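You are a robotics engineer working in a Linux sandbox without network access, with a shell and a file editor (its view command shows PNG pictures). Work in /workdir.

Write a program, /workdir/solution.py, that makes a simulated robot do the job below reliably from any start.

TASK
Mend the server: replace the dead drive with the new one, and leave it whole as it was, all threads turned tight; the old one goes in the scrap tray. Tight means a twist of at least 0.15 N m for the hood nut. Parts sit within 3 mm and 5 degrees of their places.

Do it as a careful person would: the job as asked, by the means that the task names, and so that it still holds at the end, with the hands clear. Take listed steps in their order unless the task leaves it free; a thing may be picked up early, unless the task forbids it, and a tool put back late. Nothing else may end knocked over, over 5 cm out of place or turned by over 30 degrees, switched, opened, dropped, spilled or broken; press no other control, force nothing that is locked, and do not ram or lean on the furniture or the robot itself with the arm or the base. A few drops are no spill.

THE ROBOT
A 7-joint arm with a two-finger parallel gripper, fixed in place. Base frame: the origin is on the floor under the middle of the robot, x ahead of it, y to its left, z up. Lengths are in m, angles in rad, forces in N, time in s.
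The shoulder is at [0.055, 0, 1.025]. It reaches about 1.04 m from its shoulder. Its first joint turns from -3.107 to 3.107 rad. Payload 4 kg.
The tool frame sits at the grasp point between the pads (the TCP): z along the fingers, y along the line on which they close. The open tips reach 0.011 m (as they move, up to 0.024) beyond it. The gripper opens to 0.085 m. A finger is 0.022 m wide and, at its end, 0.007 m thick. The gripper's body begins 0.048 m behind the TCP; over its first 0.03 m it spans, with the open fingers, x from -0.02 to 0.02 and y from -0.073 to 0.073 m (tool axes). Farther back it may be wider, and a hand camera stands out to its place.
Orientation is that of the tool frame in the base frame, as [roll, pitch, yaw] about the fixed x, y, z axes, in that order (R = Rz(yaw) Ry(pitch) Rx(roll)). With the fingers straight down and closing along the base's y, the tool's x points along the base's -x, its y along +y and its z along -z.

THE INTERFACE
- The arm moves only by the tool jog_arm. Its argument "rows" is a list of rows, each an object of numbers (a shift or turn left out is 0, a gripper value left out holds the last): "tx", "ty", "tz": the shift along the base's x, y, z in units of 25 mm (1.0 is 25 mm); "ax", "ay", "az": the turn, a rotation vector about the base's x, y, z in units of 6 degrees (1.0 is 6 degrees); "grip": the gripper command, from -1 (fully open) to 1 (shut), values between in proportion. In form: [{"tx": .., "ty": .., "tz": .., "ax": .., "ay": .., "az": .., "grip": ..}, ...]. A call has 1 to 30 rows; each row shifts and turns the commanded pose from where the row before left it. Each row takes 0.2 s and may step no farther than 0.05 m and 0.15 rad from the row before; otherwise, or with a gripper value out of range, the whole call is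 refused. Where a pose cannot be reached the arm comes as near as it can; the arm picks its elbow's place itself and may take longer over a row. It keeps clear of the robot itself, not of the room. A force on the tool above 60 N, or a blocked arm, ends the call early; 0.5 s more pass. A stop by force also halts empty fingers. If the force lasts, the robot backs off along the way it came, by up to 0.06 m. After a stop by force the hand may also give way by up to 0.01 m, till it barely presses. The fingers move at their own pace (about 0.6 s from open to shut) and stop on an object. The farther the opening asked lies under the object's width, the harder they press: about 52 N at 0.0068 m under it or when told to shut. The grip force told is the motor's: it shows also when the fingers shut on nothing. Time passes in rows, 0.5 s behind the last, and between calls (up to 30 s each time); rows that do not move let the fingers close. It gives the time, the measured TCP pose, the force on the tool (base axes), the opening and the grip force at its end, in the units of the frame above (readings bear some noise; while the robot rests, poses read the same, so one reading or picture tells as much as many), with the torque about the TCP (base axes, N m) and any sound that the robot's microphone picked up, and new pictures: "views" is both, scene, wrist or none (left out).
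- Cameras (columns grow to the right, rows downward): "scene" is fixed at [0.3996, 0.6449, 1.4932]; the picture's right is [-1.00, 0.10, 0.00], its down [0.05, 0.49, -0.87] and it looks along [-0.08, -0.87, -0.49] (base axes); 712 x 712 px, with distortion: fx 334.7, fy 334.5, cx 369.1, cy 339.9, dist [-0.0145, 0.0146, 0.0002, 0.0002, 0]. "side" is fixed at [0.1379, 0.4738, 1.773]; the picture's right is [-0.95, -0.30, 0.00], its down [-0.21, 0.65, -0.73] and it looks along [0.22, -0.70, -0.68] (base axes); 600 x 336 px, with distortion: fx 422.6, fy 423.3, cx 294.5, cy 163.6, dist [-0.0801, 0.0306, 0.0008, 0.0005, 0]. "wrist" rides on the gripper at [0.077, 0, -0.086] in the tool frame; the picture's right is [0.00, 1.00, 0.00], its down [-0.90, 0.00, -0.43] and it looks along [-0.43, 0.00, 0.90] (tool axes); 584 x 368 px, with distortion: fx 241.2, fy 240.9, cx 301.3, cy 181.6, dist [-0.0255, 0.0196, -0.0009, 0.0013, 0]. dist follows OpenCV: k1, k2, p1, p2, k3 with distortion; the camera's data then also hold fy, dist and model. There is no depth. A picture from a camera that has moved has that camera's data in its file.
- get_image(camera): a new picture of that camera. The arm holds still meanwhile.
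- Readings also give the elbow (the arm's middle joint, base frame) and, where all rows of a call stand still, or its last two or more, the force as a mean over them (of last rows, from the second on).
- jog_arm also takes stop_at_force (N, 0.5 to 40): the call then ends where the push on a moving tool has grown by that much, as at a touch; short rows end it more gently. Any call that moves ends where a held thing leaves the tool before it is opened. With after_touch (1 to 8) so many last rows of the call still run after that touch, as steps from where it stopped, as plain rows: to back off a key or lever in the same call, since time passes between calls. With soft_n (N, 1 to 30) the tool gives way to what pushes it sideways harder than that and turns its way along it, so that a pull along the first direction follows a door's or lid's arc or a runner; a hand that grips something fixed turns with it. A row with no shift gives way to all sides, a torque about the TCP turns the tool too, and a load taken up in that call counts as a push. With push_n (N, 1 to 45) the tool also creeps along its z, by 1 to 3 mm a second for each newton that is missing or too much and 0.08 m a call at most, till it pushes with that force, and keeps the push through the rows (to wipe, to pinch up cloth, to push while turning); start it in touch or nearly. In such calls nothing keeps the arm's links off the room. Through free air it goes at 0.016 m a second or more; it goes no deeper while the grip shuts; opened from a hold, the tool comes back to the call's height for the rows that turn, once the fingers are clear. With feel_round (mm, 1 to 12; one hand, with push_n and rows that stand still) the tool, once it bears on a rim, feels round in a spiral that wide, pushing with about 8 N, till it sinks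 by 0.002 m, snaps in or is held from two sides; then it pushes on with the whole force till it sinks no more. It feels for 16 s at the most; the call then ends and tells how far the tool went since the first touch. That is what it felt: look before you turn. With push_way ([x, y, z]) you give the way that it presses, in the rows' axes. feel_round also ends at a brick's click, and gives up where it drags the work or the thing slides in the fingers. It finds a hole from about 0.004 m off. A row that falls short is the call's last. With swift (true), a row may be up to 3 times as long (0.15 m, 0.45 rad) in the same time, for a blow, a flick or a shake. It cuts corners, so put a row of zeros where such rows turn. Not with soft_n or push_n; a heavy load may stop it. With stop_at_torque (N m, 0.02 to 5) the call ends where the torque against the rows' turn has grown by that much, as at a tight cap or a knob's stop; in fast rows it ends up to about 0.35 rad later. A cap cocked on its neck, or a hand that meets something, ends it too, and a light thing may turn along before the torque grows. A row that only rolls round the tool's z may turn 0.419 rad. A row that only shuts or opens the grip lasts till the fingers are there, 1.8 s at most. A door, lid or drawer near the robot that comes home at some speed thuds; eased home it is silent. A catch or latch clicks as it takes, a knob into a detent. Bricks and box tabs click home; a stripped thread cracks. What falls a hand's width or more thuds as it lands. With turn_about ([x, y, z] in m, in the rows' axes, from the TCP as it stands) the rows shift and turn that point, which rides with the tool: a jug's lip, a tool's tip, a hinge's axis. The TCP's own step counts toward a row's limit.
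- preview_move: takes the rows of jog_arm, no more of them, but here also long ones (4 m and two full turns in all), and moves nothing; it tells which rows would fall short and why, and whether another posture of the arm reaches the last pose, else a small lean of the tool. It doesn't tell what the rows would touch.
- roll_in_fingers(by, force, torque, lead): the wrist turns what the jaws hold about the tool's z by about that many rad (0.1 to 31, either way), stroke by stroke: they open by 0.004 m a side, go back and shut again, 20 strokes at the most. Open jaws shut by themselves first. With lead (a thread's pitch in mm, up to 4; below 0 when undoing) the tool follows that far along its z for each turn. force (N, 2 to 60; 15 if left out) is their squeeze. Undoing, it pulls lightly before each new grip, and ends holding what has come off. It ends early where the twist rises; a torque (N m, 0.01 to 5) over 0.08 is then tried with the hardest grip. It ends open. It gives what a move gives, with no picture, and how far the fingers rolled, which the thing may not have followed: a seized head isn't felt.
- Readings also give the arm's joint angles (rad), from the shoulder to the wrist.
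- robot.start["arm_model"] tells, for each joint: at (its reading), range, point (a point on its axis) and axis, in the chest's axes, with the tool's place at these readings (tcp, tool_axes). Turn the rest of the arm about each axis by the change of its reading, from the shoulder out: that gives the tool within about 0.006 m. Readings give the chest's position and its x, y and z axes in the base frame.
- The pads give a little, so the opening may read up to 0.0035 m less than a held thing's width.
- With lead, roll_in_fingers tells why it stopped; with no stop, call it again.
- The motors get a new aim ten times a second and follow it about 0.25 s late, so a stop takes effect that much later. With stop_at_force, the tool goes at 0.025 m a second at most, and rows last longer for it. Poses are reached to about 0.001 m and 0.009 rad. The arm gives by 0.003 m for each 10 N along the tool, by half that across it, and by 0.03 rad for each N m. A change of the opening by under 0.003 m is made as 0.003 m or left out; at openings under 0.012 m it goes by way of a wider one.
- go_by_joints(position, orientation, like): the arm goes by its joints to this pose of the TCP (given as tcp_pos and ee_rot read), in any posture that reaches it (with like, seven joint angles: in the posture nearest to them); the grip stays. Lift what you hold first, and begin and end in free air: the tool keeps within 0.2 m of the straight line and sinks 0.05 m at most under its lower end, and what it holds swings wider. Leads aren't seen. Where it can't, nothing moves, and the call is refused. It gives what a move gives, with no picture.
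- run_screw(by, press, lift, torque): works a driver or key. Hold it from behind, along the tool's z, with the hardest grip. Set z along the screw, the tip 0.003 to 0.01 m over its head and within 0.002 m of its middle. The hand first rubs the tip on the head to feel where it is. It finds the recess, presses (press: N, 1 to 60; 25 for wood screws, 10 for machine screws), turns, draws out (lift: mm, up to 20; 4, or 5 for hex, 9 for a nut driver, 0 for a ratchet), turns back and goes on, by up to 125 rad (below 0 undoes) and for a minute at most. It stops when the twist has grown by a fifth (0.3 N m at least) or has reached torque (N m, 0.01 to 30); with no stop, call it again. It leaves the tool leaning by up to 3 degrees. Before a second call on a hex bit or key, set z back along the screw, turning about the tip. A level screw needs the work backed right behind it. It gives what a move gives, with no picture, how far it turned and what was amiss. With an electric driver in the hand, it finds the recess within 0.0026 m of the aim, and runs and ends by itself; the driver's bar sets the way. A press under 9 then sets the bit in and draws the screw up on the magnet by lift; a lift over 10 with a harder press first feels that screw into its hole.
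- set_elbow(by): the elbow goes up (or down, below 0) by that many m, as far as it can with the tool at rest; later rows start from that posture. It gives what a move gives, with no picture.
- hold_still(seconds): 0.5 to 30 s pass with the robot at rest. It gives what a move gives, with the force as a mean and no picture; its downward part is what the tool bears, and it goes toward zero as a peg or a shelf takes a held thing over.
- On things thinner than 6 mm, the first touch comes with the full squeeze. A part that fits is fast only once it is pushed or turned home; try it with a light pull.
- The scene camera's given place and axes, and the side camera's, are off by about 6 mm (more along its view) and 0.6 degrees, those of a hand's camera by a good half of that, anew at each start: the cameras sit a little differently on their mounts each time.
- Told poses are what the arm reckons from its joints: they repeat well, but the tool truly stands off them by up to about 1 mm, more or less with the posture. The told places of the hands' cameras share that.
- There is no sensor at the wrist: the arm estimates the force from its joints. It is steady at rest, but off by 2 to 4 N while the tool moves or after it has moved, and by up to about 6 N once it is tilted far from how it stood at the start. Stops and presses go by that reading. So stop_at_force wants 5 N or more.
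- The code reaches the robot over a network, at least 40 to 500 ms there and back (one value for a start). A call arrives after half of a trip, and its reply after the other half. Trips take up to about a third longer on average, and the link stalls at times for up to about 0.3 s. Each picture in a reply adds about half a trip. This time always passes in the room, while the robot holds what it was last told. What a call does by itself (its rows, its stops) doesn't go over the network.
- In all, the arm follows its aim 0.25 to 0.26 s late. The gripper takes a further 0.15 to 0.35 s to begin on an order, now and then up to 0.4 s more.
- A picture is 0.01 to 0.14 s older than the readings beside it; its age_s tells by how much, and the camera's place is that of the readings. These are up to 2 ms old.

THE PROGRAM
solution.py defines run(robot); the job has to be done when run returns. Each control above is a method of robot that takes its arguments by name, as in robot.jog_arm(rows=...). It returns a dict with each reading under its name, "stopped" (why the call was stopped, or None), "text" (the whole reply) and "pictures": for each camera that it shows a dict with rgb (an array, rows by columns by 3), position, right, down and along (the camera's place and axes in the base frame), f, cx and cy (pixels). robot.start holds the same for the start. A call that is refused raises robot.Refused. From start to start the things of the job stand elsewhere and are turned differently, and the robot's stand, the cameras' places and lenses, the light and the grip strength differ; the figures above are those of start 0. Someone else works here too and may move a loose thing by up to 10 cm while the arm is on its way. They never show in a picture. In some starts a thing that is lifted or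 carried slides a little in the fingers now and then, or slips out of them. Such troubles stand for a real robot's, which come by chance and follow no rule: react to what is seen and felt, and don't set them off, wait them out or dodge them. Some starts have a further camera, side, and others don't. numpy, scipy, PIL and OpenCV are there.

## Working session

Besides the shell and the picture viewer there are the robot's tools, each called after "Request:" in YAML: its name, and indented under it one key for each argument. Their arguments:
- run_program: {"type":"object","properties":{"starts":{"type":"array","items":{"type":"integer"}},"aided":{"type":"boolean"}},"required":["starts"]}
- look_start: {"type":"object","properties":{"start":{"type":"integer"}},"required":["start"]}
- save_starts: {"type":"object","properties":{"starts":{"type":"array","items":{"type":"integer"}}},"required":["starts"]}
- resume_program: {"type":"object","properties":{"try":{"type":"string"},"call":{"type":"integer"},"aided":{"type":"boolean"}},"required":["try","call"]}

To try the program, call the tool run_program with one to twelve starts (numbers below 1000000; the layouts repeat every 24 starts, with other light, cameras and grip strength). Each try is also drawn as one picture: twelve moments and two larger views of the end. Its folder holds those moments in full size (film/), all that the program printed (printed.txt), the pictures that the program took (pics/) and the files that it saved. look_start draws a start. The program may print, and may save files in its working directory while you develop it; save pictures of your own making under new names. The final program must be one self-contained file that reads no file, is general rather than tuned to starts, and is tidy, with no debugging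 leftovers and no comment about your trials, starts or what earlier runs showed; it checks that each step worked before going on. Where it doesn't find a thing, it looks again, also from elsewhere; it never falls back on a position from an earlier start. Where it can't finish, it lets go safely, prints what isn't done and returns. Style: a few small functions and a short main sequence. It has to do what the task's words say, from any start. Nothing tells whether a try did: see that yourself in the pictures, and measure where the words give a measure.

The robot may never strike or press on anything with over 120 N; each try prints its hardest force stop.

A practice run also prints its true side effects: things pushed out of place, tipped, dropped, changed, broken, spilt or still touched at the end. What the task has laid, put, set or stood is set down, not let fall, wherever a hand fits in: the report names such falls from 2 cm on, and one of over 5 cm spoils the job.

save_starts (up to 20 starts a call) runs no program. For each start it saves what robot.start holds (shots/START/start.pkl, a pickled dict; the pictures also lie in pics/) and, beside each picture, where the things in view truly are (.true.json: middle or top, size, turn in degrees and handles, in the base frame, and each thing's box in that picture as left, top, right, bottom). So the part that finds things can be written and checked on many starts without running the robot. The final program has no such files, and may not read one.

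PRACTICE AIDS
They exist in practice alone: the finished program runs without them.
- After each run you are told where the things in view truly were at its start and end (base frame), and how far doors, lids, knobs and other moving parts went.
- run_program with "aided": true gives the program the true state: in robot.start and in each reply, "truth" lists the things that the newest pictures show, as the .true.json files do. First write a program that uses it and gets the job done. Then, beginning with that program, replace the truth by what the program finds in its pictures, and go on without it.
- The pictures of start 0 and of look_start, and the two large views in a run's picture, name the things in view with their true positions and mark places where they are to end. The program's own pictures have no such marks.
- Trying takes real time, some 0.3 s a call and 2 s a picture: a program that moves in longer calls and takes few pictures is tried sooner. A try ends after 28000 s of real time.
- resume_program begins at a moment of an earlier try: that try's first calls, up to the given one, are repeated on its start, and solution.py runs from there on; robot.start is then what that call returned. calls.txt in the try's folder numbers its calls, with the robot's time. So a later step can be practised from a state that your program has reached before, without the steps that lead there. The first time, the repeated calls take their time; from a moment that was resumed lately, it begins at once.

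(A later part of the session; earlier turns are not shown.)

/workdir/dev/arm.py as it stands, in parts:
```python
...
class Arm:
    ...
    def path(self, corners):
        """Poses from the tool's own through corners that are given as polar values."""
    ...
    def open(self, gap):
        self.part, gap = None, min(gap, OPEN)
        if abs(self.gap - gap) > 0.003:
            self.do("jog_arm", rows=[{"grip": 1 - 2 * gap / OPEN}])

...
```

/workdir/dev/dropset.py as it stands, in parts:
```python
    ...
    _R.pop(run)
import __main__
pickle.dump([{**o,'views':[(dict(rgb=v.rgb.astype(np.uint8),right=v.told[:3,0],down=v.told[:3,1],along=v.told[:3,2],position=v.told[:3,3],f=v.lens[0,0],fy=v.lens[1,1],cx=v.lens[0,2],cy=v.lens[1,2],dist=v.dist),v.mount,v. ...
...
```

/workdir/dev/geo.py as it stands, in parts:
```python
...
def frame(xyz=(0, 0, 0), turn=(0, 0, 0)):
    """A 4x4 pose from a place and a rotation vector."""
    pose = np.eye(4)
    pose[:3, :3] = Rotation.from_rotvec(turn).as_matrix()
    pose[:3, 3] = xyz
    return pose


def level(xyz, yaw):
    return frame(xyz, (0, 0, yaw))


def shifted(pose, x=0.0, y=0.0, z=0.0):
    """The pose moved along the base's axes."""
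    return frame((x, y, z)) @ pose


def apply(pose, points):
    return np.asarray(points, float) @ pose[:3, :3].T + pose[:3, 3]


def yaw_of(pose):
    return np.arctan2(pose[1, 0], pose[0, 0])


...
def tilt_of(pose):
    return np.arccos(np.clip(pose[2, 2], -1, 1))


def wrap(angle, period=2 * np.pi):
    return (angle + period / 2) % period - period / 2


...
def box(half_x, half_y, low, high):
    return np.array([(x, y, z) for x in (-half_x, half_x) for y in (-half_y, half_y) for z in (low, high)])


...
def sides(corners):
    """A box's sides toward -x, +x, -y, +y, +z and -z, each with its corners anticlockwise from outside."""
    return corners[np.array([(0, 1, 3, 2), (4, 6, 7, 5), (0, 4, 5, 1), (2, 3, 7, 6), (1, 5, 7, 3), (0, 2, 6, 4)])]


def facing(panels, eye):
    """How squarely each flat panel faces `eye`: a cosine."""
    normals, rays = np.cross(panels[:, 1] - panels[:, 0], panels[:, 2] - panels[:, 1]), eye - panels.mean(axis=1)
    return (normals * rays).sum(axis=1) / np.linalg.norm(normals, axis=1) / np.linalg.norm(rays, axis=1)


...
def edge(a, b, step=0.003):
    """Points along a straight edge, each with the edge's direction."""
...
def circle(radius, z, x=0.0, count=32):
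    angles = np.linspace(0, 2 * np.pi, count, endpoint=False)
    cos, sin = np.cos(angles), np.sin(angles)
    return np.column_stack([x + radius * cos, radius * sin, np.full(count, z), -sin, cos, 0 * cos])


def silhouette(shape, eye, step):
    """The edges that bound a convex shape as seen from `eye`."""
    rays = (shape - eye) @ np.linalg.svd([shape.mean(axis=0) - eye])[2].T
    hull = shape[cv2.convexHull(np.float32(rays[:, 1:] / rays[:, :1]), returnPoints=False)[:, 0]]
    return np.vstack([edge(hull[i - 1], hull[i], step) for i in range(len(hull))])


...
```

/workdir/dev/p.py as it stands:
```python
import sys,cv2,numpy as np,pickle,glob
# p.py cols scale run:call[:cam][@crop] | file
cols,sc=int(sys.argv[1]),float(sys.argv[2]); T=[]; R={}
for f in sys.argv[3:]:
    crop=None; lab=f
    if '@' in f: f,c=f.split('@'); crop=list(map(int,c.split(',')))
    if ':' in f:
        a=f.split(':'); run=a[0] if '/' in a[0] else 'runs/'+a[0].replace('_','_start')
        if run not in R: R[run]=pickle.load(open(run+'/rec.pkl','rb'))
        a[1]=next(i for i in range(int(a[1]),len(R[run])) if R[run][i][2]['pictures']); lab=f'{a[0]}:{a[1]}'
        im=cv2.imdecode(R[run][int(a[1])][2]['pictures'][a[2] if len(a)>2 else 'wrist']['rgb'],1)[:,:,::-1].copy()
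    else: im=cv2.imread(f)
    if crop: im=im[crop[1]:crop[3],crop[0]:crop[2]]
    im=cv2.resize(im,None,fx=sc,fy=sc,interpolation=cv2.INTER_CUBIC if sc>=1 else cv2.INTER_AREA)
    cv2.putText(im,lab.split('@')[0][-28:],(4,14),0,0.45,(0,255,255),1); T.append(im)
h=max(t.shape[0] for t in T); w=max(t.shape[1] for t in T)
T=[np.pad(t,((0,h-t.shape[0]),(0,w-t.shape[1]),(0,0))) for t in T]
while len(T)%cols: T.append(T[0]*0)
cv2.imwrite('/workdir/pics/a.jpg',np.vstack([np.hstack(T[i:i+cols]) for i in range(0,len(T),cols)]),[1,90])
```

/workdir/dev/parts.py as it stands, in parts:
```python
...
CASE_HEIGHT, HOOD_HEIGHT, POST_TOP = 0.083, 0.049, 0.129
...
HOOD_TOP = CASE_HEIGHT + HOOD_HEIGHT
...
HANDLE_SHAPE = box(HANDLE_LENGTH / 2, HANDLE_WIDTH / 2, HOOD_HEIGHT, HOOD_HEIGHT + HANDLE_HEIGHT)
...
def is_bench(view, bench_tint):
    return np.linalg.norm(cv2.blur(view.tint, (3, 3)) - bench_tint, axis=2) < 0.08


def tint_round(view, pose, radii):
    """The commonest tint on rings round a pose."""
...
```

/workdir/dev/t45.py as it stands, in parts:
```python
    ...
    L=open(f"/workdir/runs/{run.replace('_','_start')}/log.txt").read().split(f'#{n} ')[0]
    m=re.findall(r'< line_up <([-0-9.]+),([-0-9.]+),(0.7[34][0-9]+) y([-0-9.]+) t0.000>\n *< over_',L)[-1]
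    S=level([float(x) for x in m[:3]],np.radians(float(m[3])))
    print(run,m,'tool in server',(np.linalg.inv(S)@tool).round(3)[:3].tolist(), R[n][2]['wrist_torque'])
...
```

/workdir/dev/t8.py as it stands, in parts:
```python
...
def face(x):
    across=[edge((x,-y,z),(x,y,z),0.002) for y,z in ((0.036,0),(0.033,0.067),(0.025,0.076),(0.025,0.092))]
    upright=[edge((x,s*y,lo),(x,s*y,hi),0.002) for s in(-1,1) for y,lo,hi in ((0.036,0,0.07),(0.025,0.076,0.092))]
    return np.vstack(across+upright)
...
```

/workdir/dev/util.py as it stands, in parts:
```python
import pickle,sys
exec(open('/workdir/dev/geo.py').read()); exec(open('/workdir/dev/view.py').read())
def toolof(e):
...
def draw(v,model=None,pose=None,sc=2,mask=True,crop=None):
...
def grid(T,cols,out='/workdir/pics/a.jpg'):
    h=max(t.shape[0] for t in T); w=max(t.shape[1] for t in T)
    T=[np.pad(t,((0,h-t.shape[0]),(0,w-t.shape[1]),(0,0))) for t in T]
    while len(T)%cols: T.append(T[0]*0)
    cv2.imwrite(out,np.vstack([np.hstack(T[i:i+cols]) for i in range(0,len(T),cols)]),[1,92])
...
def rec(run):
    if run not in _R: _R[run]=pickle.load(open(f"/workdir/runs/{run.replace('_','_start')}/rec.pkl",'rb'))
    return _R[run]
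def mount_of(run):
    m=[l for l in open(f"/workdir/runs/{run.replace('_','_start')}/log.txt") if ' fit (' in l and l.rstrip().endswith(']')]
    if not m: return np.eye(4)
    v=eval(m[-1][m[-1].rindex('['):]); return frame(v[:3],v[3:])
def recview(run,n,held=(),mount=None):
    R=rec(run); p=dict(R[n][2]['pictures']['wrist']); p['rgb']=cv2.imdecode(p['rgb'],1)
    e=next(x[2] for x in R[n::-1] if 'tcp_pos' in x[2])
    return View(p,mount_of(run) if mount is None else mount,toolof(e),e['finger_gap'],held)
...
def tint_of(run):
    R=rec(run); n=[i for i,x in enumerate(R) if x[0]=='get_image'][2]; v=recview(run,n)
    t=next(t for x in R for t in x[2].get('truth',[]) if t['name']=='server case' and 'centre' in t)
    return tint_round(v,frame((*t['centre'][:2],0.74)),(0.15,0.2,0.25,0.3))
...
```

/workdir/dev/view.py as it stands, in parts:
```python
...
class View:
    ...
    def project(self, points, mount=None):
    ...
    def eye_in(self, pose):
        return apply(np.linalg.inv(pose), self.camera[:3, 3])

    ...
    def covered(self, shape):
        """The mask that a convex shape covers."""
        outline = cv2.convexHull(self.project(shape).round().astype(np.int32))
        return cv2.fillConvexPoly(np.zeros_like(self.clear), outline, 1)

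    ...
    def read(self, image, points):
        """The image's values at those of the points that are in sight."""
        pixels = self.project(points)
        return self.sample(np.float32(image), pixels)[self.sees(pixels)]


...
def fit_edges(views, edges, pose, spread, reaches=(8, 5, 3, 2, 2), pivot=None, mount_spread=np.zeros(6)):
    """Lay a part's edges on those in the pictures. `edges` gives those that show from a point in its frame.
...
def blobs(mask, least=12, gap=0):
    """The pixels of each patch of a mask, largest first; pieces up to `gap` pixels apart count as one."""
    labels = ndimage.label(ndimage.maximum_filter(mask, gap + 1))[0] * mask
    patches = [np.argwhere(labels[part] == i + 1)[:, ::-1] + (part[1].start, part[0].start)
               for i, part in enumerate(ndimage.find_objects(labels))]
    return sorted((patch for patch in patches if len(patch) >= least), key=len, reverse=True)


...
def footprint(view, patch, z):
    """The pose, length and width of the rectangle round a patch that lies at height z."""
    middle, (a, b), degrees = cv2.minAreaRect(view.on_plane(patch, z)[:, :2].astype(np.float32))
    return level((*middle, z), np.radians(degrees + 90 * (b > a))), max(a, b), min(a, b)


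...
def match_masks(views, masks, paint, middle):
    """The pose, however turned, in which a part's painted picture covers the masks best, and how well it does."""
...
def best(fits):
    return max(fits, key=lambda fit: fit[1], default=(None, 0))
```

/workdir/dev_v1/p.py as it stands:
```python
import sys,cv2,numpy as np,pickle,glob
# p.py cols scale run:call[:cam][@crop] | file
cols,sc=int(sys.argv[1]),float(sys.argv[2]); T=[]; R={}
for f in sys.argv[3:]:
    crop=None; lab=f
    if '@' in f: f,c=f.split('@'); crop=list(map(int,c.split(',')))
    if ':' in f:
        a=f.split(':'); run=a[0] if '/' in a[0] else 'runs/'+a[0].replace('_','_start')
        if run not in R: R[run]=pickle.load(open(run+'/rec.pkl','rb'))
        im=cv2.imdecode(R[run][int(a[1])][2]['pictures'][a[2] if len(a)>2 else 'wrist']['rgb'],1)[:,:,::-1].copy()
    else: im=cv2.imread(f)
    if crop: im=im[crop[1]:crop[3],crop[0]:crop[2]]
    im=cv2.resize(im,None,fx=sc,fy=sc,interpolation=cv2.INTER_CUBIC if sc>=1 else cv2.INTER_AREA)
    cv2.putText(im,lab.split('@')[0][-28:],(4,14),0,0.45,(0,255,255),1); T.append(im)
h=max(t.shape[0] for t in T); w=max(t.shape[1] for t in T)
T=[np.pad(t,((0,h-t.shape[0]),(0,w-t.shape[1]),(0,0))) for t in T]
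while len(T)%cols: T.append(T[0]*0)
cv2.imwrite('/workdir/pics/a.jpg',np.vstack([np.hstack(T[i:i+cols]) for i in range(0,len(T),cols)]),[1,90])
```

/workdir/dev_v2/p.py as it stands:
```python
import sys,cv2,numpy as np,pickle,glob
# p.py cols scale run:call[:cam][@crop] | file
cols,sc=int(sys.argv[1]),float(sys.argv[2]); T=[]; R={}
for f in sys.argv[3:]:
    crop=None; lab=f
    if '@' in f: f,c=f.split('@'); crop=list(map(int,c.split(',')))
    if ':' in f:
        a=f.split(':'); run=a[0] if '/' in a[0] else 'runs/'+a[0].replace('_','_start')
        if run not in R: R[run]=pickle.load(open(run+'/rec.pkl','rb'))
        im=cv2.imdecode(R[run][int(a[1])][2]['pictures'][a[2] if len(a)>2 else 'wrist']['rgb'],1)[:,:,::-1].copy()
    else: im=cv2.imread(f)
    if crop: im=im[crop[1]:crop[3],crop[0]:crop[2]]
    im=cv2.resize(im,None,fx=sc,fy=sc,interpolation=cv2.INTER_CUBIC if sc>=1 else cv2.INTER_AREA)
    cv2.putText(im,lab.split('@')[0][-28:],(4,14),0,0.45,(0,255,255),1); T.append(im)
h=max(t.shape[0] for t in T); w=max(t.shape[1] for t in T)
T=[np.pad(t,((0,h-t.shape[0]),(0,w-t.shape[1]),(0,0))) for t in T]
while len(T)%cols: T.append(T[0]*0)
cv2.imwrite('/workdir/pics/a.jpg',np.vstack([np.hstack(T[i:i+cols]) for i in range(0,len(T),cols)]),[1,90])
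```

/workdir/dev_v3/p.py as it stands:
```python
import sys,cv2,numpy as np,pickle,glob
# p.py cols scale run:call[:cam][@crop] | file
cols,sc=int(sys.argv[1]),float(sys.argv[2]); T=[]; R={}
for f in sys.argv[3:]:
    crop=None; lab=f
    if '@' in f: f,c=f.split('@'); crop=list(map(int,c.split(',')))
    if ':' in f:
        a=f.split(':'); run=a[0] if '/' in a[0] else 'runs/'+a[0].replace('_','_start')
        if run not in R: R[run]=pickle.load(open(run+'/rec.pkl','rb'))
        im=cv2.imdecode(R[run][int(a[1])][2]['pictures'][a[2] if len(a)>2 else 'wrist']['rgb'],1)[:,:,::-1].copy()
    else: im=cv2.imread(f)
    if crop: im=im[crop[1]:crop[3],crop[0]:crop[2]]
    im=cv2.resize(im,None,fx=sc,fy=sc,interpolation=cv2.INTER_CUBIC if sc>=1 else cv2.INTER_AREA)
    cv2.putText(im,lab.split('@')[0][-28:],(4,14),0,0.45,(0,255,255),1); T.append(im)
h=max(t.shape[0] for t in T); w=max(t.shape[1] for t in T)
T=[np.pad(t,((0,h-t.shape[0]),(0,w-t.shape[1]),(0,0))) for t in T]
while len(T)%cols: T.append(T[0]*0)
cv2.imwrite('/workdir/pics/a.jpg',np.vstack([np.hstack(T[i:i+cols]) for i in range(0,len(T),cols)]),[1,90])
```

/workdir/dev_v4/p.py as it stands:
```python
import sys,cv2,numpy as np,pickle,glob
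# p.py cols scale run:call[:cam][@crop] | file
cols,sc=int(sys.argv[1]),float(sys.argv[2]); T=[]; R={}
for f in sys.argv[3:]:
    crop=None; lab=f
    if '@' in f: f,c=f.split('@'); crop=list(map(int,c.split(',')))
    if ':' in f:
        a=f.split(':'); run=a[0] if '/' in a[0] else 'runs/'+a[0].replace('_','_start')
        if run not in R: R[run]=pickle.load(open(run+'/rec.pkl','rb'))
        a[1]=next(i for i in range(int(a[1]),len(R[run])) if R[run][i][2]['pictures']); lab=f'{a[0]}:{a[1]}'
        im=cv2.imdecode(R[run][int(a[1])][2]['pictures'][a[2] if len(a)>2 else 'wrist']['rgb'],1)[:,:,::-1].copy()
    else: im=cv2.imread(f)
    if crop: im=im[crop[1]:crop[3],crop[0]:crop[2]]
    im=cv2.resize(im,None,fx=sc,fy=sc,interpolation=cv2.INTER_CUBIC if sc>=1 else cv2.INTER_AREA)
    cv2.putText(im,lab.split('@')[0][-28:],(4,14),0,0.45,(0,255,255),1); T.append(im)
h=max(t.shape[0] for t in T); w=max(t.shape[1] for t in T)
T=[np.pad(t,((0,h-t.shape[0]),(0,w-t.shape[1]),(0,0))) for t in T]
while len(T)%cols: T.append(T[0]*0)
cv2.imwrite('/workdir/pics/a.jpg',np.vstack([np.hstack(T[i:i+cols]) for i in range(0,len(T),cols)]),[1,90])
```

Request:
run_program:
  starts: [24,26,28,30,32,33,34,35,41,43,44,47]
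  aided: true

```text
start 24: the program ran to its end; ended at 800 s after 218 calls; force stops 0; side effects: none; picture: runs/026_start24/film.png
truly, at the start (base frame, m): server case middle [0.441, -0.473, 0.811], turned -144.0 degrees; server hood middle [0.441, -0.473, 0.856], turned -144.0 degrees; new drive middle [0.247, -0.601, 0.801], turned -135.0 degrees; hood nut middle [0.493, -0.435, 0.878], turned -144.0 degrees; hood nut middle [0.389, -0.51, 0.878], turned -144.0 degrees; scrap tray top [0.573, -0.29, 0.744], turned -135.0 degrees
truly, at the end (base frame, m): server case middle [0.441, -0.473, 0.811], turned -144.0 degrees; server hood middle [0.352, -0.293, 0.774], turned -155.0 degrees; server drive middle [0.47, -0.451, 0.81], turned -144.0 degrees; server drive middle [0.451, -0.465, 0.81], turned -144.0 degrees; server drive middle [0.412, -0.494, 0.81], turned -144.0 degrees; new drive middle [0.247, -0.601, 0.801], turned -135.0 degrees; hood nut middle [0.42, -0.254, 0.746], turned -83.0 degrees; hood nut middle [0.246, -0.464, 0.746], turned 124.0 degrees; dead drive middle [0.431, -0.48, 0.81], turned -144.0 degrees; scrap tray top [0.573, -0.29, 0.744], turned -135.0 degrees; spare drive tray middle [0.247, -0.601, 0.752], turned -135.0 degrees; scrap tray middle [0.573, -0.29, 0.757], turned -135.0 degrees; server leaflet middle [0.556, -0.704, 0.873], turned -120.0 degrees
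INJECT ('hood', 1) at 0.128
#188 try_best: the hood slipped out of the fingers
SLIPPED at 189 [ 0.008 -0.096  0.234]
((0.352, -0.293, 0.774), -155.0, 157)

start 26: the program ran to its end; ended at 728 s after 219 calls; force stops 0; side effects: none; picture: runs/026_start26/film.png
truly, at the start (base frame, m): server case middle [0.459, -0.485, 0.811], turned -136.0 degrees; server hood middle [0.459, -0.485, 0.856], turned -136.0 degrees; new drive middle [0.247, -0.601, 0.801], turned -135.0 degrees; hood nut middle [0.505, -0.44, 0.878], turned -136.0 degrees; hood nut middle [0.414, -0.53, 0.878], turned -136.0 degrees; scrap tray top [0.573, -0.29, 0.744], turned -135.0 degrees; scrap tray middle [0.573, -0.29, 0.757], turned -135.0 degrees
truly, at the end (base frame, m): server case middle [0.459, -0.485, 0.811], turned -136.0 degrees; server hood middle [0.332, -0.346, 0.774], turned -116.0 degrees; server drive middle [0.485, -0.46, 0.81], turned -136.0 degrees; server drive middle [0.468, -0.477, 0.81], turned -136.0 degrees; server drive middle [0.434, -0.51, 0.81], turned -136.0 degrees; new drive middle [0.247, -0.601, 0.801], turned -135.0 degrees; hood nut middle [0.415, -0.265, 0.746], turned -79.0 degrees; hood nut middle [0.274, -0.495, 0.746], turned -45.0 degrees; dead drive middle [0.451, -0.494, 0.81], turned -136.0 degrees; scrap tray top [0.573, -0.29, 0.744], turned -135.0 degrees; spare drive tray middle [0.247, -0.601, 0.752], turned -135.0 degrees; scrap tray middle [0.573, -0.29, 0.757], turned -135.0 degrees; server leaflet middle [0.541, -0.686, 0.873], turned -137.0 degrees
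INJECT ('hood', 1) at 0.122
#189 try_best: the hood slipped out of the fingers
SLIPPED at 190 [ 0.004 -0.094  0.233]
((0.332, -0.346, 0.774), -116.0, 157)

start 28: the program ran to its end; ended at 736 s after 218 calls; force stops 0; side effects: none; picture: runs/026_start28/film.png
truly, at the start (base frame, m): server case middle [0.2, -0.618, 0.811], turned -168.0 degrees; server hood middle [0.2, -0.618, 0.856], turned -168.0 degrees; new drive middle [-0.05, -0.55, 0.801], turned 180.0 degrees; hood nut middle [0.262, -0.605, 0.878], turned -168.0 degrees; hood nut middle [0.137, -0.632, 0.878], turned -168.0 degrees; scrap tray top [0.4, -0.56, 0.744], turned 180.0 degrees; scrap tray middle [0.4, -0.56, 0.757], turned 180.0 degrees; spare drive tray middle [-0.05, -0.55, 0.752], turned 180.0 degrees
truly, at the end (base frame, m): server case middle [0.2, -0.618, 0.811], turned -168.0 degrees; server hood middle [0.199, -0.613, 0.867], turned -168.0 degrees; new drive middle [-0.05, -0.55, 0.801], turned 180.0 degrees; hood nut middle [0.304, -0.43, 0.746], turned -138.0 degrees; hood nut middle [0.049, -0.53, 0.746], turned -78.0 degrees; scrap tray top [0.4, -0.56, 0.744], turned 180.0 degrees; spare drive tray middle [-0.05, -0.55, 0.752], turned 180.0 degrees; server leaflet middle [0.128, -0.829, 0.873], turned -174.0 degrees; scrap tray middle [0.4, -0.56, 0.757], turned 180.0 degrees
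INJECT ('hood', 1) at 0.084
#188 try_best: the hood slipped out of the fingers
SLIPPED at 189 [-0.002 -0.052  0.235]
((0.199, -0.613, 0.867), -168.0, 14)

start 30: the program ran to its end; ended at 725 s after 219 calls; force stops 0; side effects: array hood on the floor; picture: runs/026_start30/film.png
truly, at the start (base frame, m): server case middle [0.328, -0.495, 0.811], turned -135.0 degrees; server hood middle [0.328, -0.495, 0.856], turned -135.0 degrees; new drive middle [0.194, -0.658, 0.801], turned -135.0 degrees; hood nut middle [0.373, -0.45, 0.878], turned -135.0 degrees; hood nut middle [0.283, -0.541, 0.878], turned -135.0 degrees; scrap tray top [0.518, -0.345, 0.744], turned -135.0 degrees; scrap tray middle [0.518, -0.345, 0.757], turned -135.0 degrees
truly, at the end (base frame, m): server case middle [0.328, -0.495, 0.811], turned -135.0 degrees; server hood middle [-0.914, -0.703, 0.034], turned -98.0 degrees; server drive middle [0.353, -0.469, 0.81], turned -135.0 degrees; server drive middle [0.336, -0.486, 0.81], turned -135.0 degrees; server drive middle [0.303, -0.521, 0.81], turned -135.0 degrees; new drive middle [0.194, -0.658, 0.801], turned -135.0 degrees; hood nut middle [0.335, -0.316, 0.746], turned -42.0 degrees; hood nut middle [0.145, -0.505, 0.746], turned 132.0 degrees; dead drive middle [0.32, -0.504, 0.81], turned -135.0 degrees; scrap tray top [0.518, -0.345, 0.744], turned -135.0 degrees; spare drive tray middle [0.194, -0.658, 0.752], turned -135.0 degrees; scrap tray middle [0.518, -0.345, 0.757], turned -135.0 degrees
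INJECT ('hood', 1) at 0.156
#189 try_best: the hood slipped out of the fingers
SLIPPED at 190 [ 0.014 -0.119  0.236]
((-0.914, -0.703, 0.034), -98.0, 0)

start 32: the program ran to its end; ended at 726 s after 221 calls; force stops 0; side effects: none; picture: runs/026_start32/film.png
truly, at the start (base frame, m): server case middle [0.246, -0.562, 0.811], turned 164.0 degrees; server hood middle [0.246, -0.562, 0.856], turned 164.0 degrees; new drive middle [0.0, -0.5, 0.801], turned 180.0 degrees; hood nut middle [0.307, -0.579, 0.878], turned 164.0 degrees; hood nut middle [0.184, -0.545, 0.878], turned 164.0 degrees; scrap tray top [0.45, -0.51, 0.744], turned 180.0 degrees; scrap tray middle [0.45, -0.51, 0.757], turned 180.0 degrees
truly, at the end (base frame, m): server case middle [0.246, -0.562, 0.811], turned 164.0 degrees; server hood middle [0.238, -0.431, 0.774], turned 161.0 degrees; server drive middle [0.28, -0.572, 0.81], turned 164.0 degrees; server drive middle [0.257, -0.565, 0.81], turned 164.0 degrees; server drive middle [0.211, -0.552, 0.81], turned 164.0 degrees; new drive middle [0.0, -0.5, 0.801], turned 180.0 degrees; hood nut middle [0.431, -0.381, 0.746], turned 164.0 degrees; hood nut middle [0.115, -0.4, 0.746], turned -106.0 degrees; dead drive middle [0.234, -0.559, 0.81], turned 164.0 degrees; scrap tray top [0.45, -0.51, 0.744], turned 180.0 degrees; spare drive tray middle [0.0, -0.5, 0.752], turned 180.0 degrees; scrap tray middle [0.45, -0.51, 0.757], turned 180.0 degrees; server leaflet middle [0.226, -0.777, 0.873], turned -176.0 degrees
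INJECT ('hood', 1) at 0.155
#191 try_best: the hood slipped out of the fingers
SLIPPED at 192 [ 0.036 -0.131  0.236]
((0.238, -0.431, 0.774), 161.0, 0)

start 33: the program ran to its end; ended at 737 s after 219 calls; force stops 0; side effects: none; picture: runs/026_start33/film.png
truly, at the start (base frame, m): server case middle [0.273, -0.537, 0.811], turned -180.0 degrees; server hood middle [0.273, -0.537, 0.856], turned -180.0 degrees; new drive middle [0.05, -0.45, 0.801], turned 180.0 degrees; hood nut middle [0.337, -0.537, 0.878], turned -180.0 degrees; hood nut middle [0.209, -0.537, 0.878], turned -180.0 degrees; scrap tray top [0.5, -0.46, 0.744], turned 180.0 degrees
truly, at the end (base frame, m): server case middle [0.273, -0.537, 0.811], turned -180.0 degrees; server hood middle [0.264, -0.284, 0.774], turned -165.0 degrees; server drive middle [0.309, -0.537, 0.81], turned -180.0 degrees; server drive middle [0.285, -0.537, 0.81], turned -180.0 degrees; server drive middle [0.237, -0.537, 0.81], turned -180.0 degrees; new drive middle [0.05, -0.45, 0.801], turned 180.0 degrees; hood nut middle [0.389, -0.335, 0.746], turned 71.0 degrees; hood nut middle [0.145, -0.425, 0.746], turned 70.0 degrees; dead drive middle [0.261, -0.537, 0.81], turned -180.0 degrees; scrap tray top [0.5, -0.46, 0.744], turned 180.0 degrees; spare drive tray middle [0.05, -0.45, 0.752], turned 180.0 degrees; server leaflet middle [0.308, -0.731, 0.873], turned 173.0 degrees; scrap tray middle [0.5, -0.46, 0.757], turned 180.0 degrees
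INJECT ('hood', 1) at 0.134
#189 try_best: the hood slipped out of the fingers
SLIPPED at 190 [-0.005 -0.116  0.234]
((0.264, -0.284, 0.774), -165.0, 180)

start 34: the program ran to its end; ended at 759 s after 222 calls; force stops 0; side effects: none; picture: runs/026_start34/film.png
truly, at the start (base frame, m): server case middle [0.151, -0.58, 0.811], turned 174.0 degrees; server hood middle [0.151, -0.58, 0.856], turned 174.0 degrees; new drive middle [-0.008, -0.504, 0.801], turned -179.0 degrees; hood nut middle [0.215, -0.586, 0.878], turned 174.0 degrees; hood nut middle [0.088, -0.574, 0.878], turned 174.0 degrees; scrap tray top [0.442, -0.51, 0.744], turned -179.0 degrees; spare drive tray middle [-0.008, -0.504, 0.752], turned -179.0 degrees; server leaflet middle [0.156, -0.784, 0.873], turned 173.0 degrees
truly, at the end (base frame, m): server case middle [0.151, -0.58, 0.811], turned 175.0 degrees; server hood middle [0.246, -0.383, 0.774], turned 161.0 degrees; server drive middle [0.187, -0.584, 0.81], turned 175.0 degrees; server drive middle [0.163, -0.581, 0.81], turned 175.0 degrees; server drive middle [0.115, -0.577, 0.81], turned 175.0 degrees; new drive middle [-0.008, -0.504, 0.801], turned -179.0 degrees; hood nut middle [0.319, -0.483, 0.746], turned 75.0 degrees; hood nut middle [0.045, -0.39, 0.746], turned -127.0 degrees; dead drive middle [0.139, -0.579, 0.81], turned 175.0 degrees; scrap tray top [0.442, -0.51, 0.744], turned -179.0 degrees; spare drive tray middle [-0.008, -0.504, 0.752], turned -179.0 degrees; server leaflet middle [0.156, -0.784, 0.873], turned 173.0 degrees; scrap tray middle [0.442, -0.51, 0.757], turned -179.0 degrees
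INJECT ('hood', 1) at 0.124
#192 try_best: the hood slipped out of the fingers
SLIPPED at 193 [-0.01  -0.096  0.234]
((0.246, -0.383, 0.774), 161.0, 180)

start 35: the program ran to its end; ended at 792 s after 222 calls; force stops 0; side effects: array hood on the floor; picture: runs/026_start35/film.png
truly, at the start (base frame, m): server case middle [0.114, -0.592, 0.811], turned 178.0 degrees; server hood middle [0.114, -0.592, 0.856], turned 178.0 degrees; new drive middle [-0.046, -0.554, 0.801], turned -179.0 degrees; hood nut middle [0.178, -0.594, 0.878], turned 178.0 degrees; hood nut middle [0.05, -0.589, 0.878], turned 178.0 degrees; scrap tray top [0.404, -0.559, 0.744], turned -179.0 degrees; scrap tray middle [0.404, -0.559, 0.757], turned -179.0 degrees
truly, at the end (base frame, m): server case middle [0.114, -0.592, 0.811], turned 178.0 degrees; server hood middle [0.186, -0.263, 0.058], turned 151.0 degrees; server drive middle [0.15, -0.593, 0.81], turned 178.0 degrees; server drive middle [0.126, -0.592, 0.81], turned 178.0 degrees; server drive middle [0.078, -0.59, 0.81], turned 178.0 degrees; new drive middle [-0.046, -0.554, 0.801], turned -179.0 degrees; hood nut middle [0.245, -0.48, 0.746], turned -95.0 degrees; hood nut middle [-0.025, -0.44, 0.746], turned 24.0 degrees; dead drive middle [0.102, -0.591, 0.81], turned 178.0 degrees; scrap tray top [0.404, -0.559, 0.744], turned -179.0 degrees; spare drive tray middle [-0.046, -0.554, 0.752], turned -179.0 degrees; scrap tray middle [0.404, -0.559, 0.757], turned -179.0 degrees; server leaflet middle [0.143, -0.853, 0.873], turned 167.0 degrees
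INJECT ('hood', 1) at 0.140
#192 try_best: the hood slipped out of the fingers
SLIPPED at 193 [ 0.002 -0.116  0.234]
((0.186, -0.263, 0.058), 151.0, 16)

start 41: the program ran to its end; ended at 749 s after 222 calls; force stops 0; side effects: none; picture: runs/026_start41/film.png
truly, at the start (base frame, m): server case middle [0.214, -0.568, 0.811], turned 153.0 degrees; server hood middle [0.214, -0.568, 0.856], turned 153.0 degrees; new drive middle [0.0, -0.5, 0.801], turned 180.0 degrees; hood nut middle [0.271, -0.596, 0.878], turned 153.0 degrees; hood nut middle [0.157, -0.539, 0.878], turned 153.0 degrees; scrap tray top [0.45, -0.51, 0.744], turned 180.0 degrees; spare drive tray middle [0.0, -0.5, 0.752], turned 180.0 degrees
truly, at the end (base frame, m): server case middle [0.214, -0.568, 0.811], turned 153.0 degrees; server hood middle [0.219, -0.533, 0.859], turned 158.0 degrees; server drive middle [0.246, -0.584, 0.81], turned 153.0 degrees; server drive middle [0.224, -0.573, 0.81], turned 153.0 degrees; server drive middle [0.182, -0.552, 0.81], turned 153.0 degrees; new drive middle [0.0, -0.5, 0.801], turned 180.0 degrees; hood nut middle [0.375, -0.376, 0.746], turned -26.0 degrees; hood nut middle [0.11, -0.38, 0.746], turned -118.0 degrees; dead drive middle [0.203, -0.562, 0.81], turned 153.0 degrees; scrap tray top [0.45, -0.51, 0.744], turned 180.0 degrees; spare drive tray middle [0.0, -0.5, 0.752], turned 180.0 degrees; scrap tray middle [0.45, -0.51, 0.757], turned 180.0 degrees; server leaflet middle [0.187, -0.814, 0.873], turned 175.0 degrees
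INJECT ('hood', 1) at 0.082
#192 try_best: the hood slipped out of the fingers
SLIPPED at 193 [ 0.015 -0.052  0.236]
((0.219, -0.533, 0.859), 158.0, 34)

start 43: the program ran to its end; ended at 741 s after 217 calls; force stops 0; side effects: none; picture: runs/026_start43/film.png
truly, at the start (base frame, m): server case middle [0.233, -0.558, 0.811], turned -178.0 degrees; server hood middle [0.233, -0.558, 0.856], turned -178.0 degrees; new drive middle [0.0, -0.5, 0.801], turned 180.0 degrees; hood nut middle [0.297, -0.555, 0.878], turned -178.0 degrees; hood nut middle [0.169, -0.56, 0.878], turned -178.0 degrees; scrap tray top [0.45, -0.51, 0.744], turned 180.0 degrees; spare drive tray middle [0.0, -0.5, 0.752], turned 180.0 degrees
truly, at the end (base frame, m): server case middle [0.233, -0.558, 0.811], turned -178.0 degrees; server hood middle [0.23, -0.39, 0.774], turned -175.0 degrees; server drive middle [0.269, -0.556, 0.81], turned -178.0 degrees; server drive middle [0.245, -0.557, 0.81], turned -178.0 degrees; server drive middle [0.197, -0.559, 0.81], turned -178.0 degrees; new drive middle [0.0, -0.5, 0.801], turned 180.0 degrees; hood nut middle [0.364, -0.379, 0.746], turned 58.0 degrees; hood nut middle [0.1, -0.44, 0.746], turned 90.0 degrees; dead drive middle [0.221, -0.558, 0.81], turned -178.0 degrees; scrap tray top [0.45, -0.51, 0.744], turned 180.0 degrees; spare drive tray middle [0.0, -0.5, 0.752], turned 180.0 degrees; server leaflet middle [0.138, -0.784, 0.873], turned 180.0 degrees; scrap tray middle [0.45, -0.51, 0.757], turned 180.0 degrees
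INJECT ('hood', 1) at 0.164
#187 try_best: the hood slipped out of the fingers
SLIPPED at 188 [-0.012 -0.132  0.234]
((0.23, -0.39, 0.774), -175.0, 0)

start 44: the program ran to its end; ended at 789 s after 219 calls; force stops 0; side effects: none; picture: runs/026_start44/film.png
truly, at the start (base frame, m): server case middle [0.186, -0.554, 0.811], turned -168.0 degrees; server hood middle [0.186, -0.554, 0.856], turned -168.0 degrees; new drive middle [0.0, -0.5, 0.801], turned 180.0 degrees; hood nut middle [0.249, -0.54, 0.878], turned -168.0 degrees; hood nut middle [0.124, -0.568, 0.878], turned -168.0 degrees; scrap tray top [0.45, -0.51, 0.744], turned 180.0 degrees
truly, at the end (base frame, m): server case middle [0.186, -0.554, 0.811], turned -168.0 degrees; server hood middle [0.05, -0.372, 0.774], turned -162.0 degrees; server drive middle [0.222, -0.546, 0.81], turned -168.0 degrees; server drive middle [0.198, -0.551, 0.81], turned -168.0 degrees; server drive middle [0.151, -0.562, 0.81], turned -168.0 degrees; new drive middle [0.0, -0.5, 0.801], turned -180.0 degrees; hood nut middle [0.29, -0.4, 0.746], turned 97.0 degrees; hood nut middle [0.002, -0.379, 0.746], turned 56.0 degrees; dead drive middle [0.175, -0.556, 0.81], turned -168.0 degrees; scrap tray top [0.45, -0.51, 0.744], turned 180.0 degrees; spare drive tray middle [0.0, -0.5, 0.752], turned -180.0 degrees; scrap tray middle [0.45, -0.51, 0.757], turned 180.0 degrees
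INJECT ('hood', 1) at 0.130
#189 try_best: the hood slipped out of the fingers
SLIPPED at 190 [ 0.003 -0.116  0.236]
((0.05, -0.372, 0.774), -162.0, 157)

start 47: the program ran to its end; ended at 759 s after 250 calls; force stops 0; side effects: none; picture: runs/026_start47/film.png
truly, at the start (base frame, m): server case middle [0.475, -0.555, 0.811], turned -137.0 degrees; server hood middle [0.475, -0.555, 0.856], turned -137.0 degrees; new drive middle [0.318, -0.601, 0.801], turned -135.0 degrees; hood nut middle [0.521, -0.511, 0.878], turned -137.0 degrees; hood nut middle [0.428, -0.599, 0.878], turned -137.0 degrees; scrap tray top [0.643, -0.29, 0.744], turned -135.0 degrees; spare drive tray middle [0.318, -0.601, 0.752], turned -135.0 degrees
truly, at the end (base frame, m): server case middle [0.45, -0.525, 0.811], turned -137.0 degrees; server hood middle [0.405, -0.426, 0.79], turned -126.0 degrees; server drive middle [0.476, -0.501, 0.81], turned -137.0 degrees; server drive middle [0.459, -0.517, 0.81], turned -137.0 degrees; server drive middle [0.424, -0.55, 0.81], turned -137.0 degrees; new drive middle [0.318, -0.601, 0.801], turned -135.0 degrees; hood nut middle [0.47, -0.315, 0.746], turned -15.0 degrees; hood nut middle [0.265, -0.5, 0.746], turned -18.0 degrees; dead drive middle [0.441, -0.534, 0.81], turned -137.0 degrees; scrap tray top [0.643, -0.29, 0.744], turned -135.0 degrees; spare drive tray middle [0.318, -0.601, 0.752], turned -135.0 degrees; scrap tray middle [0.643, -0.29, 0.757], turned -135.0 degrees
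INJECT ('hood', 1) at 0.092
#220 try_best: the hood slipped out of the fingers
SLIPPED at 221 [-0.002 -0.054  0.234]
((0.405, -0.426, 0.79), -126.0, 90)
```

```bash
cd /workdir; ls runs/026_*/rec.pkl | wc -l; rm -f pics/a.jpg; python3 dev/p.py 3 0.75 026_24:213 026_26:214 026_33:214 026_34:217 026_44:214 026_47:245 026_28:204 026_41:208 026_41:217
```

```text
12
```

View /workdir/pics/a.jpg

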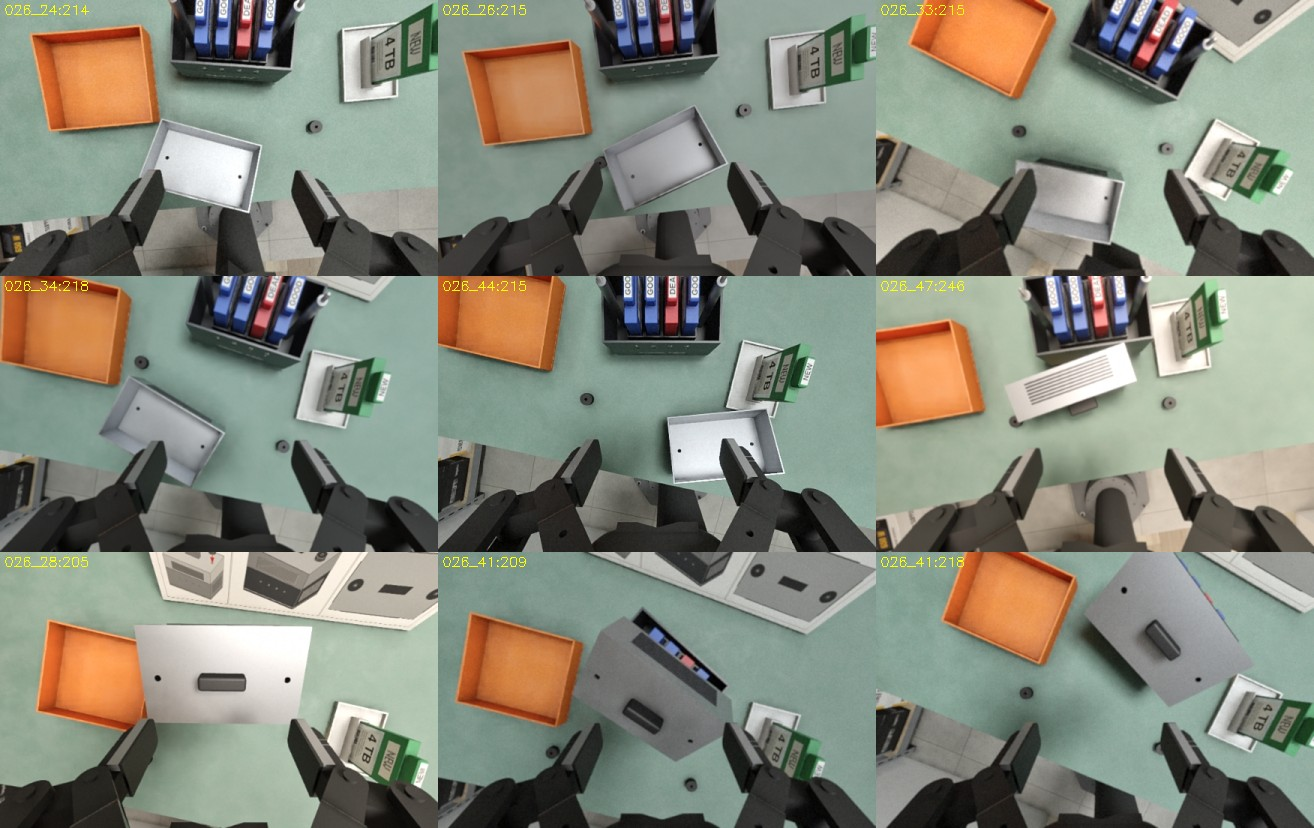

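```bash
cd /workdir; sed -n 60,90p dev/util.py | cut -c1-170; cat > dev/t48.py <<'E'
import sys; sys.path.insert(0,'/workdir/dev')
from util import *
def setup(run):
    R=rec(run); L=open(f"/workdir/runs/{run.replace('_','_start')}/log.txt").read()
    m=re.findall(r'< line_up <([-0-9.]+),([-0-9.]+),(0.7[34][0-9]+) y([-0-9.]+) t0.000>\n *< over_',L)[-1]
    S=level([float(x) for x in m[:3]],np.radians(float(m[3])))
    ims=[i for i,r in enumerate(R) if r[0]=='get_image']
    v=recview(run,ims[1]); tint=tint_round(v,S,(0.15,0.2,0.25,0.3)); ht=tint_round(v,shifted(S,z=HOOD_TOP),(0.035,))
    t=[t for r in R for t in (r[2].get('truth') or []) if t['name']=='server hood' and 'centre' in t][-1]
    return S,tint,ht,ims,t
if __name__=='__main__':
    T=[]
    for run,k in (('026_24',-2),('026_26',-2),('026_33',-2),('026_34',-2),('026_44',-2),('026_47',-2),('026_28',-5),('026_41',-5),('026_41',-2)):
        S,tint,ht,ims,t=setup(run); v=recview(run,ims[k])
        d=np.linalg.norm(cv2.blur(v.tint,(3,3))-ht,axis=2); b=is_bench(v,tint); lvl=np.median(v.grey[b])
        print(run,tint.round(2),ht.round(2),lvl)
        m=(d<0.08)&(v.grey>0.5*lvl)&(v.clear>0)
        im=v.rgb[:,:,::-1].astype(np.uint8).copy(); im[m]=im[m]//2+np.uint8([127,0,127]); T.append(cv2.resize(im,None,fx=.7,fy=.7,interpolation=cv2.INTER_AREA))
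    grid(T,3)
E
rm -f pics/a.jpg; python3 dev/t48.py
```

```text
    return View(p,mount_of(run) if mount is None else mount,toolof(e),e['finger_gap'],held)
def truth(run,n,name):
    return [t for t in rec(run)[n][2]['truth'] if t['name']==name and 'centre' in t]
def tint_of(run):
    R=rec(run); n=[i for i,x in enumerate(R) if x[0]=='get_image'][2]; v=recview(run,n)
    t=next(t for x in R for t in x[2].get('truth',[]) if t['name']=='server case' and 'centre' in t)
    return tint_round(v,frame((*t['centre'][:2],0.74)),(0.15,0.2,0.25,0.3))
def shots(runs,free=True,skip=14):
    for run in runs:
        R=rec(run); M=mount_of(run); k=0; state={}
        for n,(name,_,r) in enumerate(R):
            if 'tcp_pos' in r: e=r
            if name!='get_image': continue
            k+=1
            if k<=skip or (free and e['grip_force']>10): continue
            yield run,n,recview(run,n,mount=M),[t for t in r['truth'] if 'centre' in t]
        _R.pop(run)
def runs_of(*ids): return [d.split('/')[-1].replace('_start','_') for i in ids for d in sorted(glob.glob(f'/workdir/runs/{i}_start*')) if glob.glob(d+'/rec.pkl')]
026_24 [0.14 0.08] [ 0. -0.] 161.25116
026_26 [0.11 0.06] [ 0.01 -0.02] 143.42827
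026_33 [0.11 0.1 ] [-0. -0.] 171.65616
026_34 [0.16 0.06] [0. 0.] 154.33156
026_44 [0.16 0.08] [ 0.02 -0.01] 149.46356
026_47 [0.07 0.12] [-0.01  0.02] 179.43465
026_28 [0.1  0.11] [-0.01  0.02] 166.78116
026_41 [0.16 0.07] [ 0.03 -0.02] 140.14099
026_41 [0.16 0.07] [ 0.03 -0.02] 151.17712
```

View /workdir/pics/a.jpg

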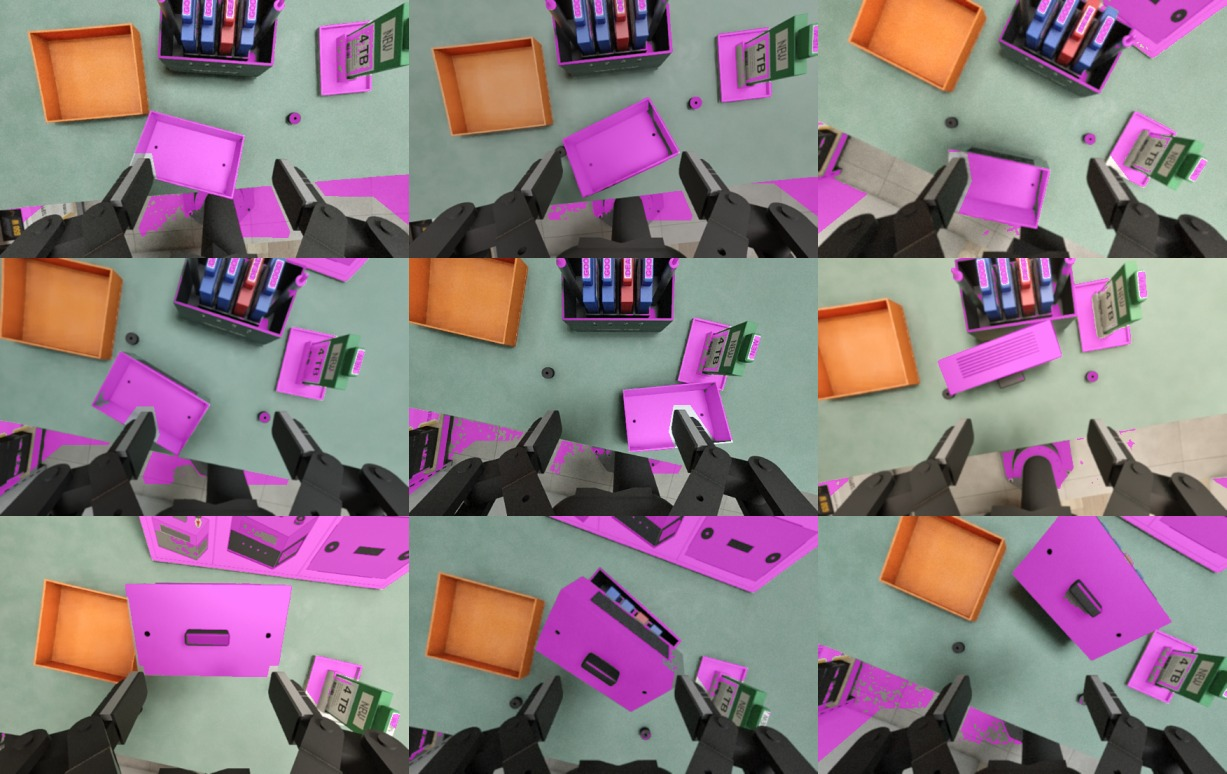

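```bash
cd /workdir; cat > dev/t49.py <<'E'
from t48 import *
import time
def borders(faces, eye, step=0.002, least=0.25):
    return np.vstack([np.zeros((0,6))]+[edge(face[i - 1], face[i], step) for face in faces[facing(faces, eye) > least] for i in range(4)])
BODY=box(0.08,0.05,0,HOOD_HEIGHT)
def hood_outline(eye):
    return np.vstack([borders(sides(BODY)[4:], eye, 0.004, 0.1), silhouette(BODY, eye, 0.004)])
def handle_edges(eye): return silhouette(HANDLE_SHAPE, eye, 0.002)
def paint_hood(view,pose): return view.covered(apply(pose,BODY))&view.clear
def is_grey(view,ht,tint):
    top=cv2.fillConvexPoly(np.zeros_like(view.clear),cv2.convexHull(np.int32(blobs(is_bench(view,tint),1,40)[0])),1)
    view.clear&=top
    grey=(np.linalg.norm(cv2.blur(view.tint,(3,3))-ht,axis=2)<0.07)&(view.grey>0.45*np.median(view.grey))
    return ndimage.binary_opening(ndimage.binary_fill_holes(grey&(view.clear>0)),np.ones((9,9)))
T=[]
for run,ks in (('026_24',0),('026_26',0),('026_33',0),('026_34',0),('026_44',0),('026_47',0),('026_28',1),('026_41',1),('026_32',0)):
    S,tint,ht,ims,t=setup(run); ns=ims[-6:-3] if ks else ims[-3:]
    V=[recview(run,n) for n in ns]; t0=time.time()
    G=[is_grey(v,ht,tint) for v in V]
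    c=np.array(t['centre'])
    roughs=[footprint(V[1],p,0.8) for p in blobs(G[1],400)[:4]]
    rough=min(roughs,key=lambda r:np.linalg.norm(r[0][:2,3]-c[:2]))
    around=np.vstack([circle(0.1,z)[:,:3] for z in (0,0.15 if ks else 0.15)])+(*rough[0][:2,3],0.74)
    masks=[v.clear&v.covered(around)&g for v,g in zip(V,G)]
    p0,ov=match_masks(V,masks,paint_hood,np.array([0,0,0.0245]))
    V=[recview(run,n) for n in ns]
    fl=frame((0,0,HOOD_HEIGHT),(np.pi,0,0))
    p,sh=best(fit_edges(V,hood_outline,p0@frame((0,0,0.0245),(r,0,0))@frame((0,0,-0.0245)),[0.01]*3+[0.15]*3,(16,12,8,5,3,2,2)) for r in (0,-0.2,0.2,-0.4,0.4))
    hs=[fit_edges(V,handle_edges,q,[0.001]*3+[0]*3,(2,2))[1] if q[2,2]>-0.5 else 0.5 for q in (p,p@fl)]
    p=(p,p@fl)[int(np.argmax(hs))]
    print(run,len(roughs),np.round(rough[1:],2),'ov %.2f sh %.2f'%(ov,sh),np.round(hs,2),'err',(apply(p,(0,0,0.0335))-c).round(3),'tilt %.0f/%.0f'%(np.degrees(tilt_of(p)),t['tilt']),'yaw %.0f'%np.degrees(wrap(yaw_of(p)-np.radians(t['yaw']),np.pi)),'%.1fs'%(time.time()-t0))
    im=draw(V[1],np.vstack([hood_outline(V[1].eye_in(p)),handle_edges(V[1].eye_in(p))]),p,1,False)
    cs,_=cv2.findContours(masks[1],0,1); cv2.drawContours(im,cs,-1,(0,255,255),1); T.append(cv2.resize(im,None,fx=.75,fy=.75,interpolation=cv2.INTER_AREA))
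grid(T,3)
E
rm -f pics/a.jpg; cd dev; python3 t49.py
```

```text
026_24 2 [0.23 0.15] ov 0.85 sh 0.86 [0.5  0.05] err [ 0.001 -0.001  0.002] tilt 157/157 yaw -0 1.1s
026_26 2 [0.17 0.11] ov 0.94 sh 0.94 [0.5 0. ] err [ 0.001  0.001 -0.003] tilt 158/157 yaw 1 1.0s
026_33 4 [0.13 0.11] ov 0.91 sh 0.54 [0.5  0.12] err [-0.003  0.01  -0.004] tilt 154/180 yaw 0 1.0s
026_34 4 [0.16 0.1 ] ov 0.78 sh 0.76 [0.  0.5] err [ 0.001  0.001 -0.004] tilt 177/180 yaw 0 1.0s
026_44 2 [0.21 0.17] ov 0.72 sh 0.82 [0.5  0.01] err [-0.     0.    -0.003] tilt 155/157 yaw 0 1.1s
026_47 2 [0.19 0.07] ov 0.87 sh 0.85 [0.37 0.41] err [ 0.021 -0.012  0.006] tilt 82/90 yaw 1 1.1s
026_28 4 [0.25 0.14] ov 0.84 sh 1.00 [0.5  0.06] err [ 0.002 -0.004 -0.017] tilt 166/14 yaw 0 1.2s
026_41 3 [0.23 0.14] ov 0.79 sh 0.79 [0.5  0.64] err [ 0.     0.    -0.001] tilt 34/34 yaw 0 1.1s
026_32 2 [0.16 0.1 ] ov 0.83 sh 0.91 [0.5  0.07] err [-0.001  0.001 -0.018] tilt 179/0 yaw 0 1.2s
```

```bash
cd /workdir/dev; cat > t50.py <<'E'
from t48 import *
T=[]
for run,k in (('026_32',-2),('026_28',-5),('026_47',-2),('026_32',9),('026_32',10),('026_32',11)):
    S,tint,ht,ims,t=setup(run); v=recview(run,ims[k])
    if k>0: P=shifted(S,z=CASE_HEIGHT)
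    else:
        P=max((level(t['centre'],np.radians(t['yaw']))@frame(turn=(s*np.radians(t['tilt']),0,0))@frame((0,0,-0.0335)) for s in (1,-1)),key=lambda P:fit_edges([v],hood_edges,P,[0.001]*3+[0]*3,(3,2))[1])
    m=silhouette(HANDLE_SHAPE,v.eye_in(P),0.002); x,y=v.project(apply(P,[(0,0,0.058)]))[0].astype(int); y=max(y,40); x=max(x,60)
    T.append(draw(v,m,P,4,False,(x-60,y-40,x+60,y+40)))
grid(T,3)
E
rm -f ../pics/a.jpg; python3 t50.py
```

```text
(no output)
```

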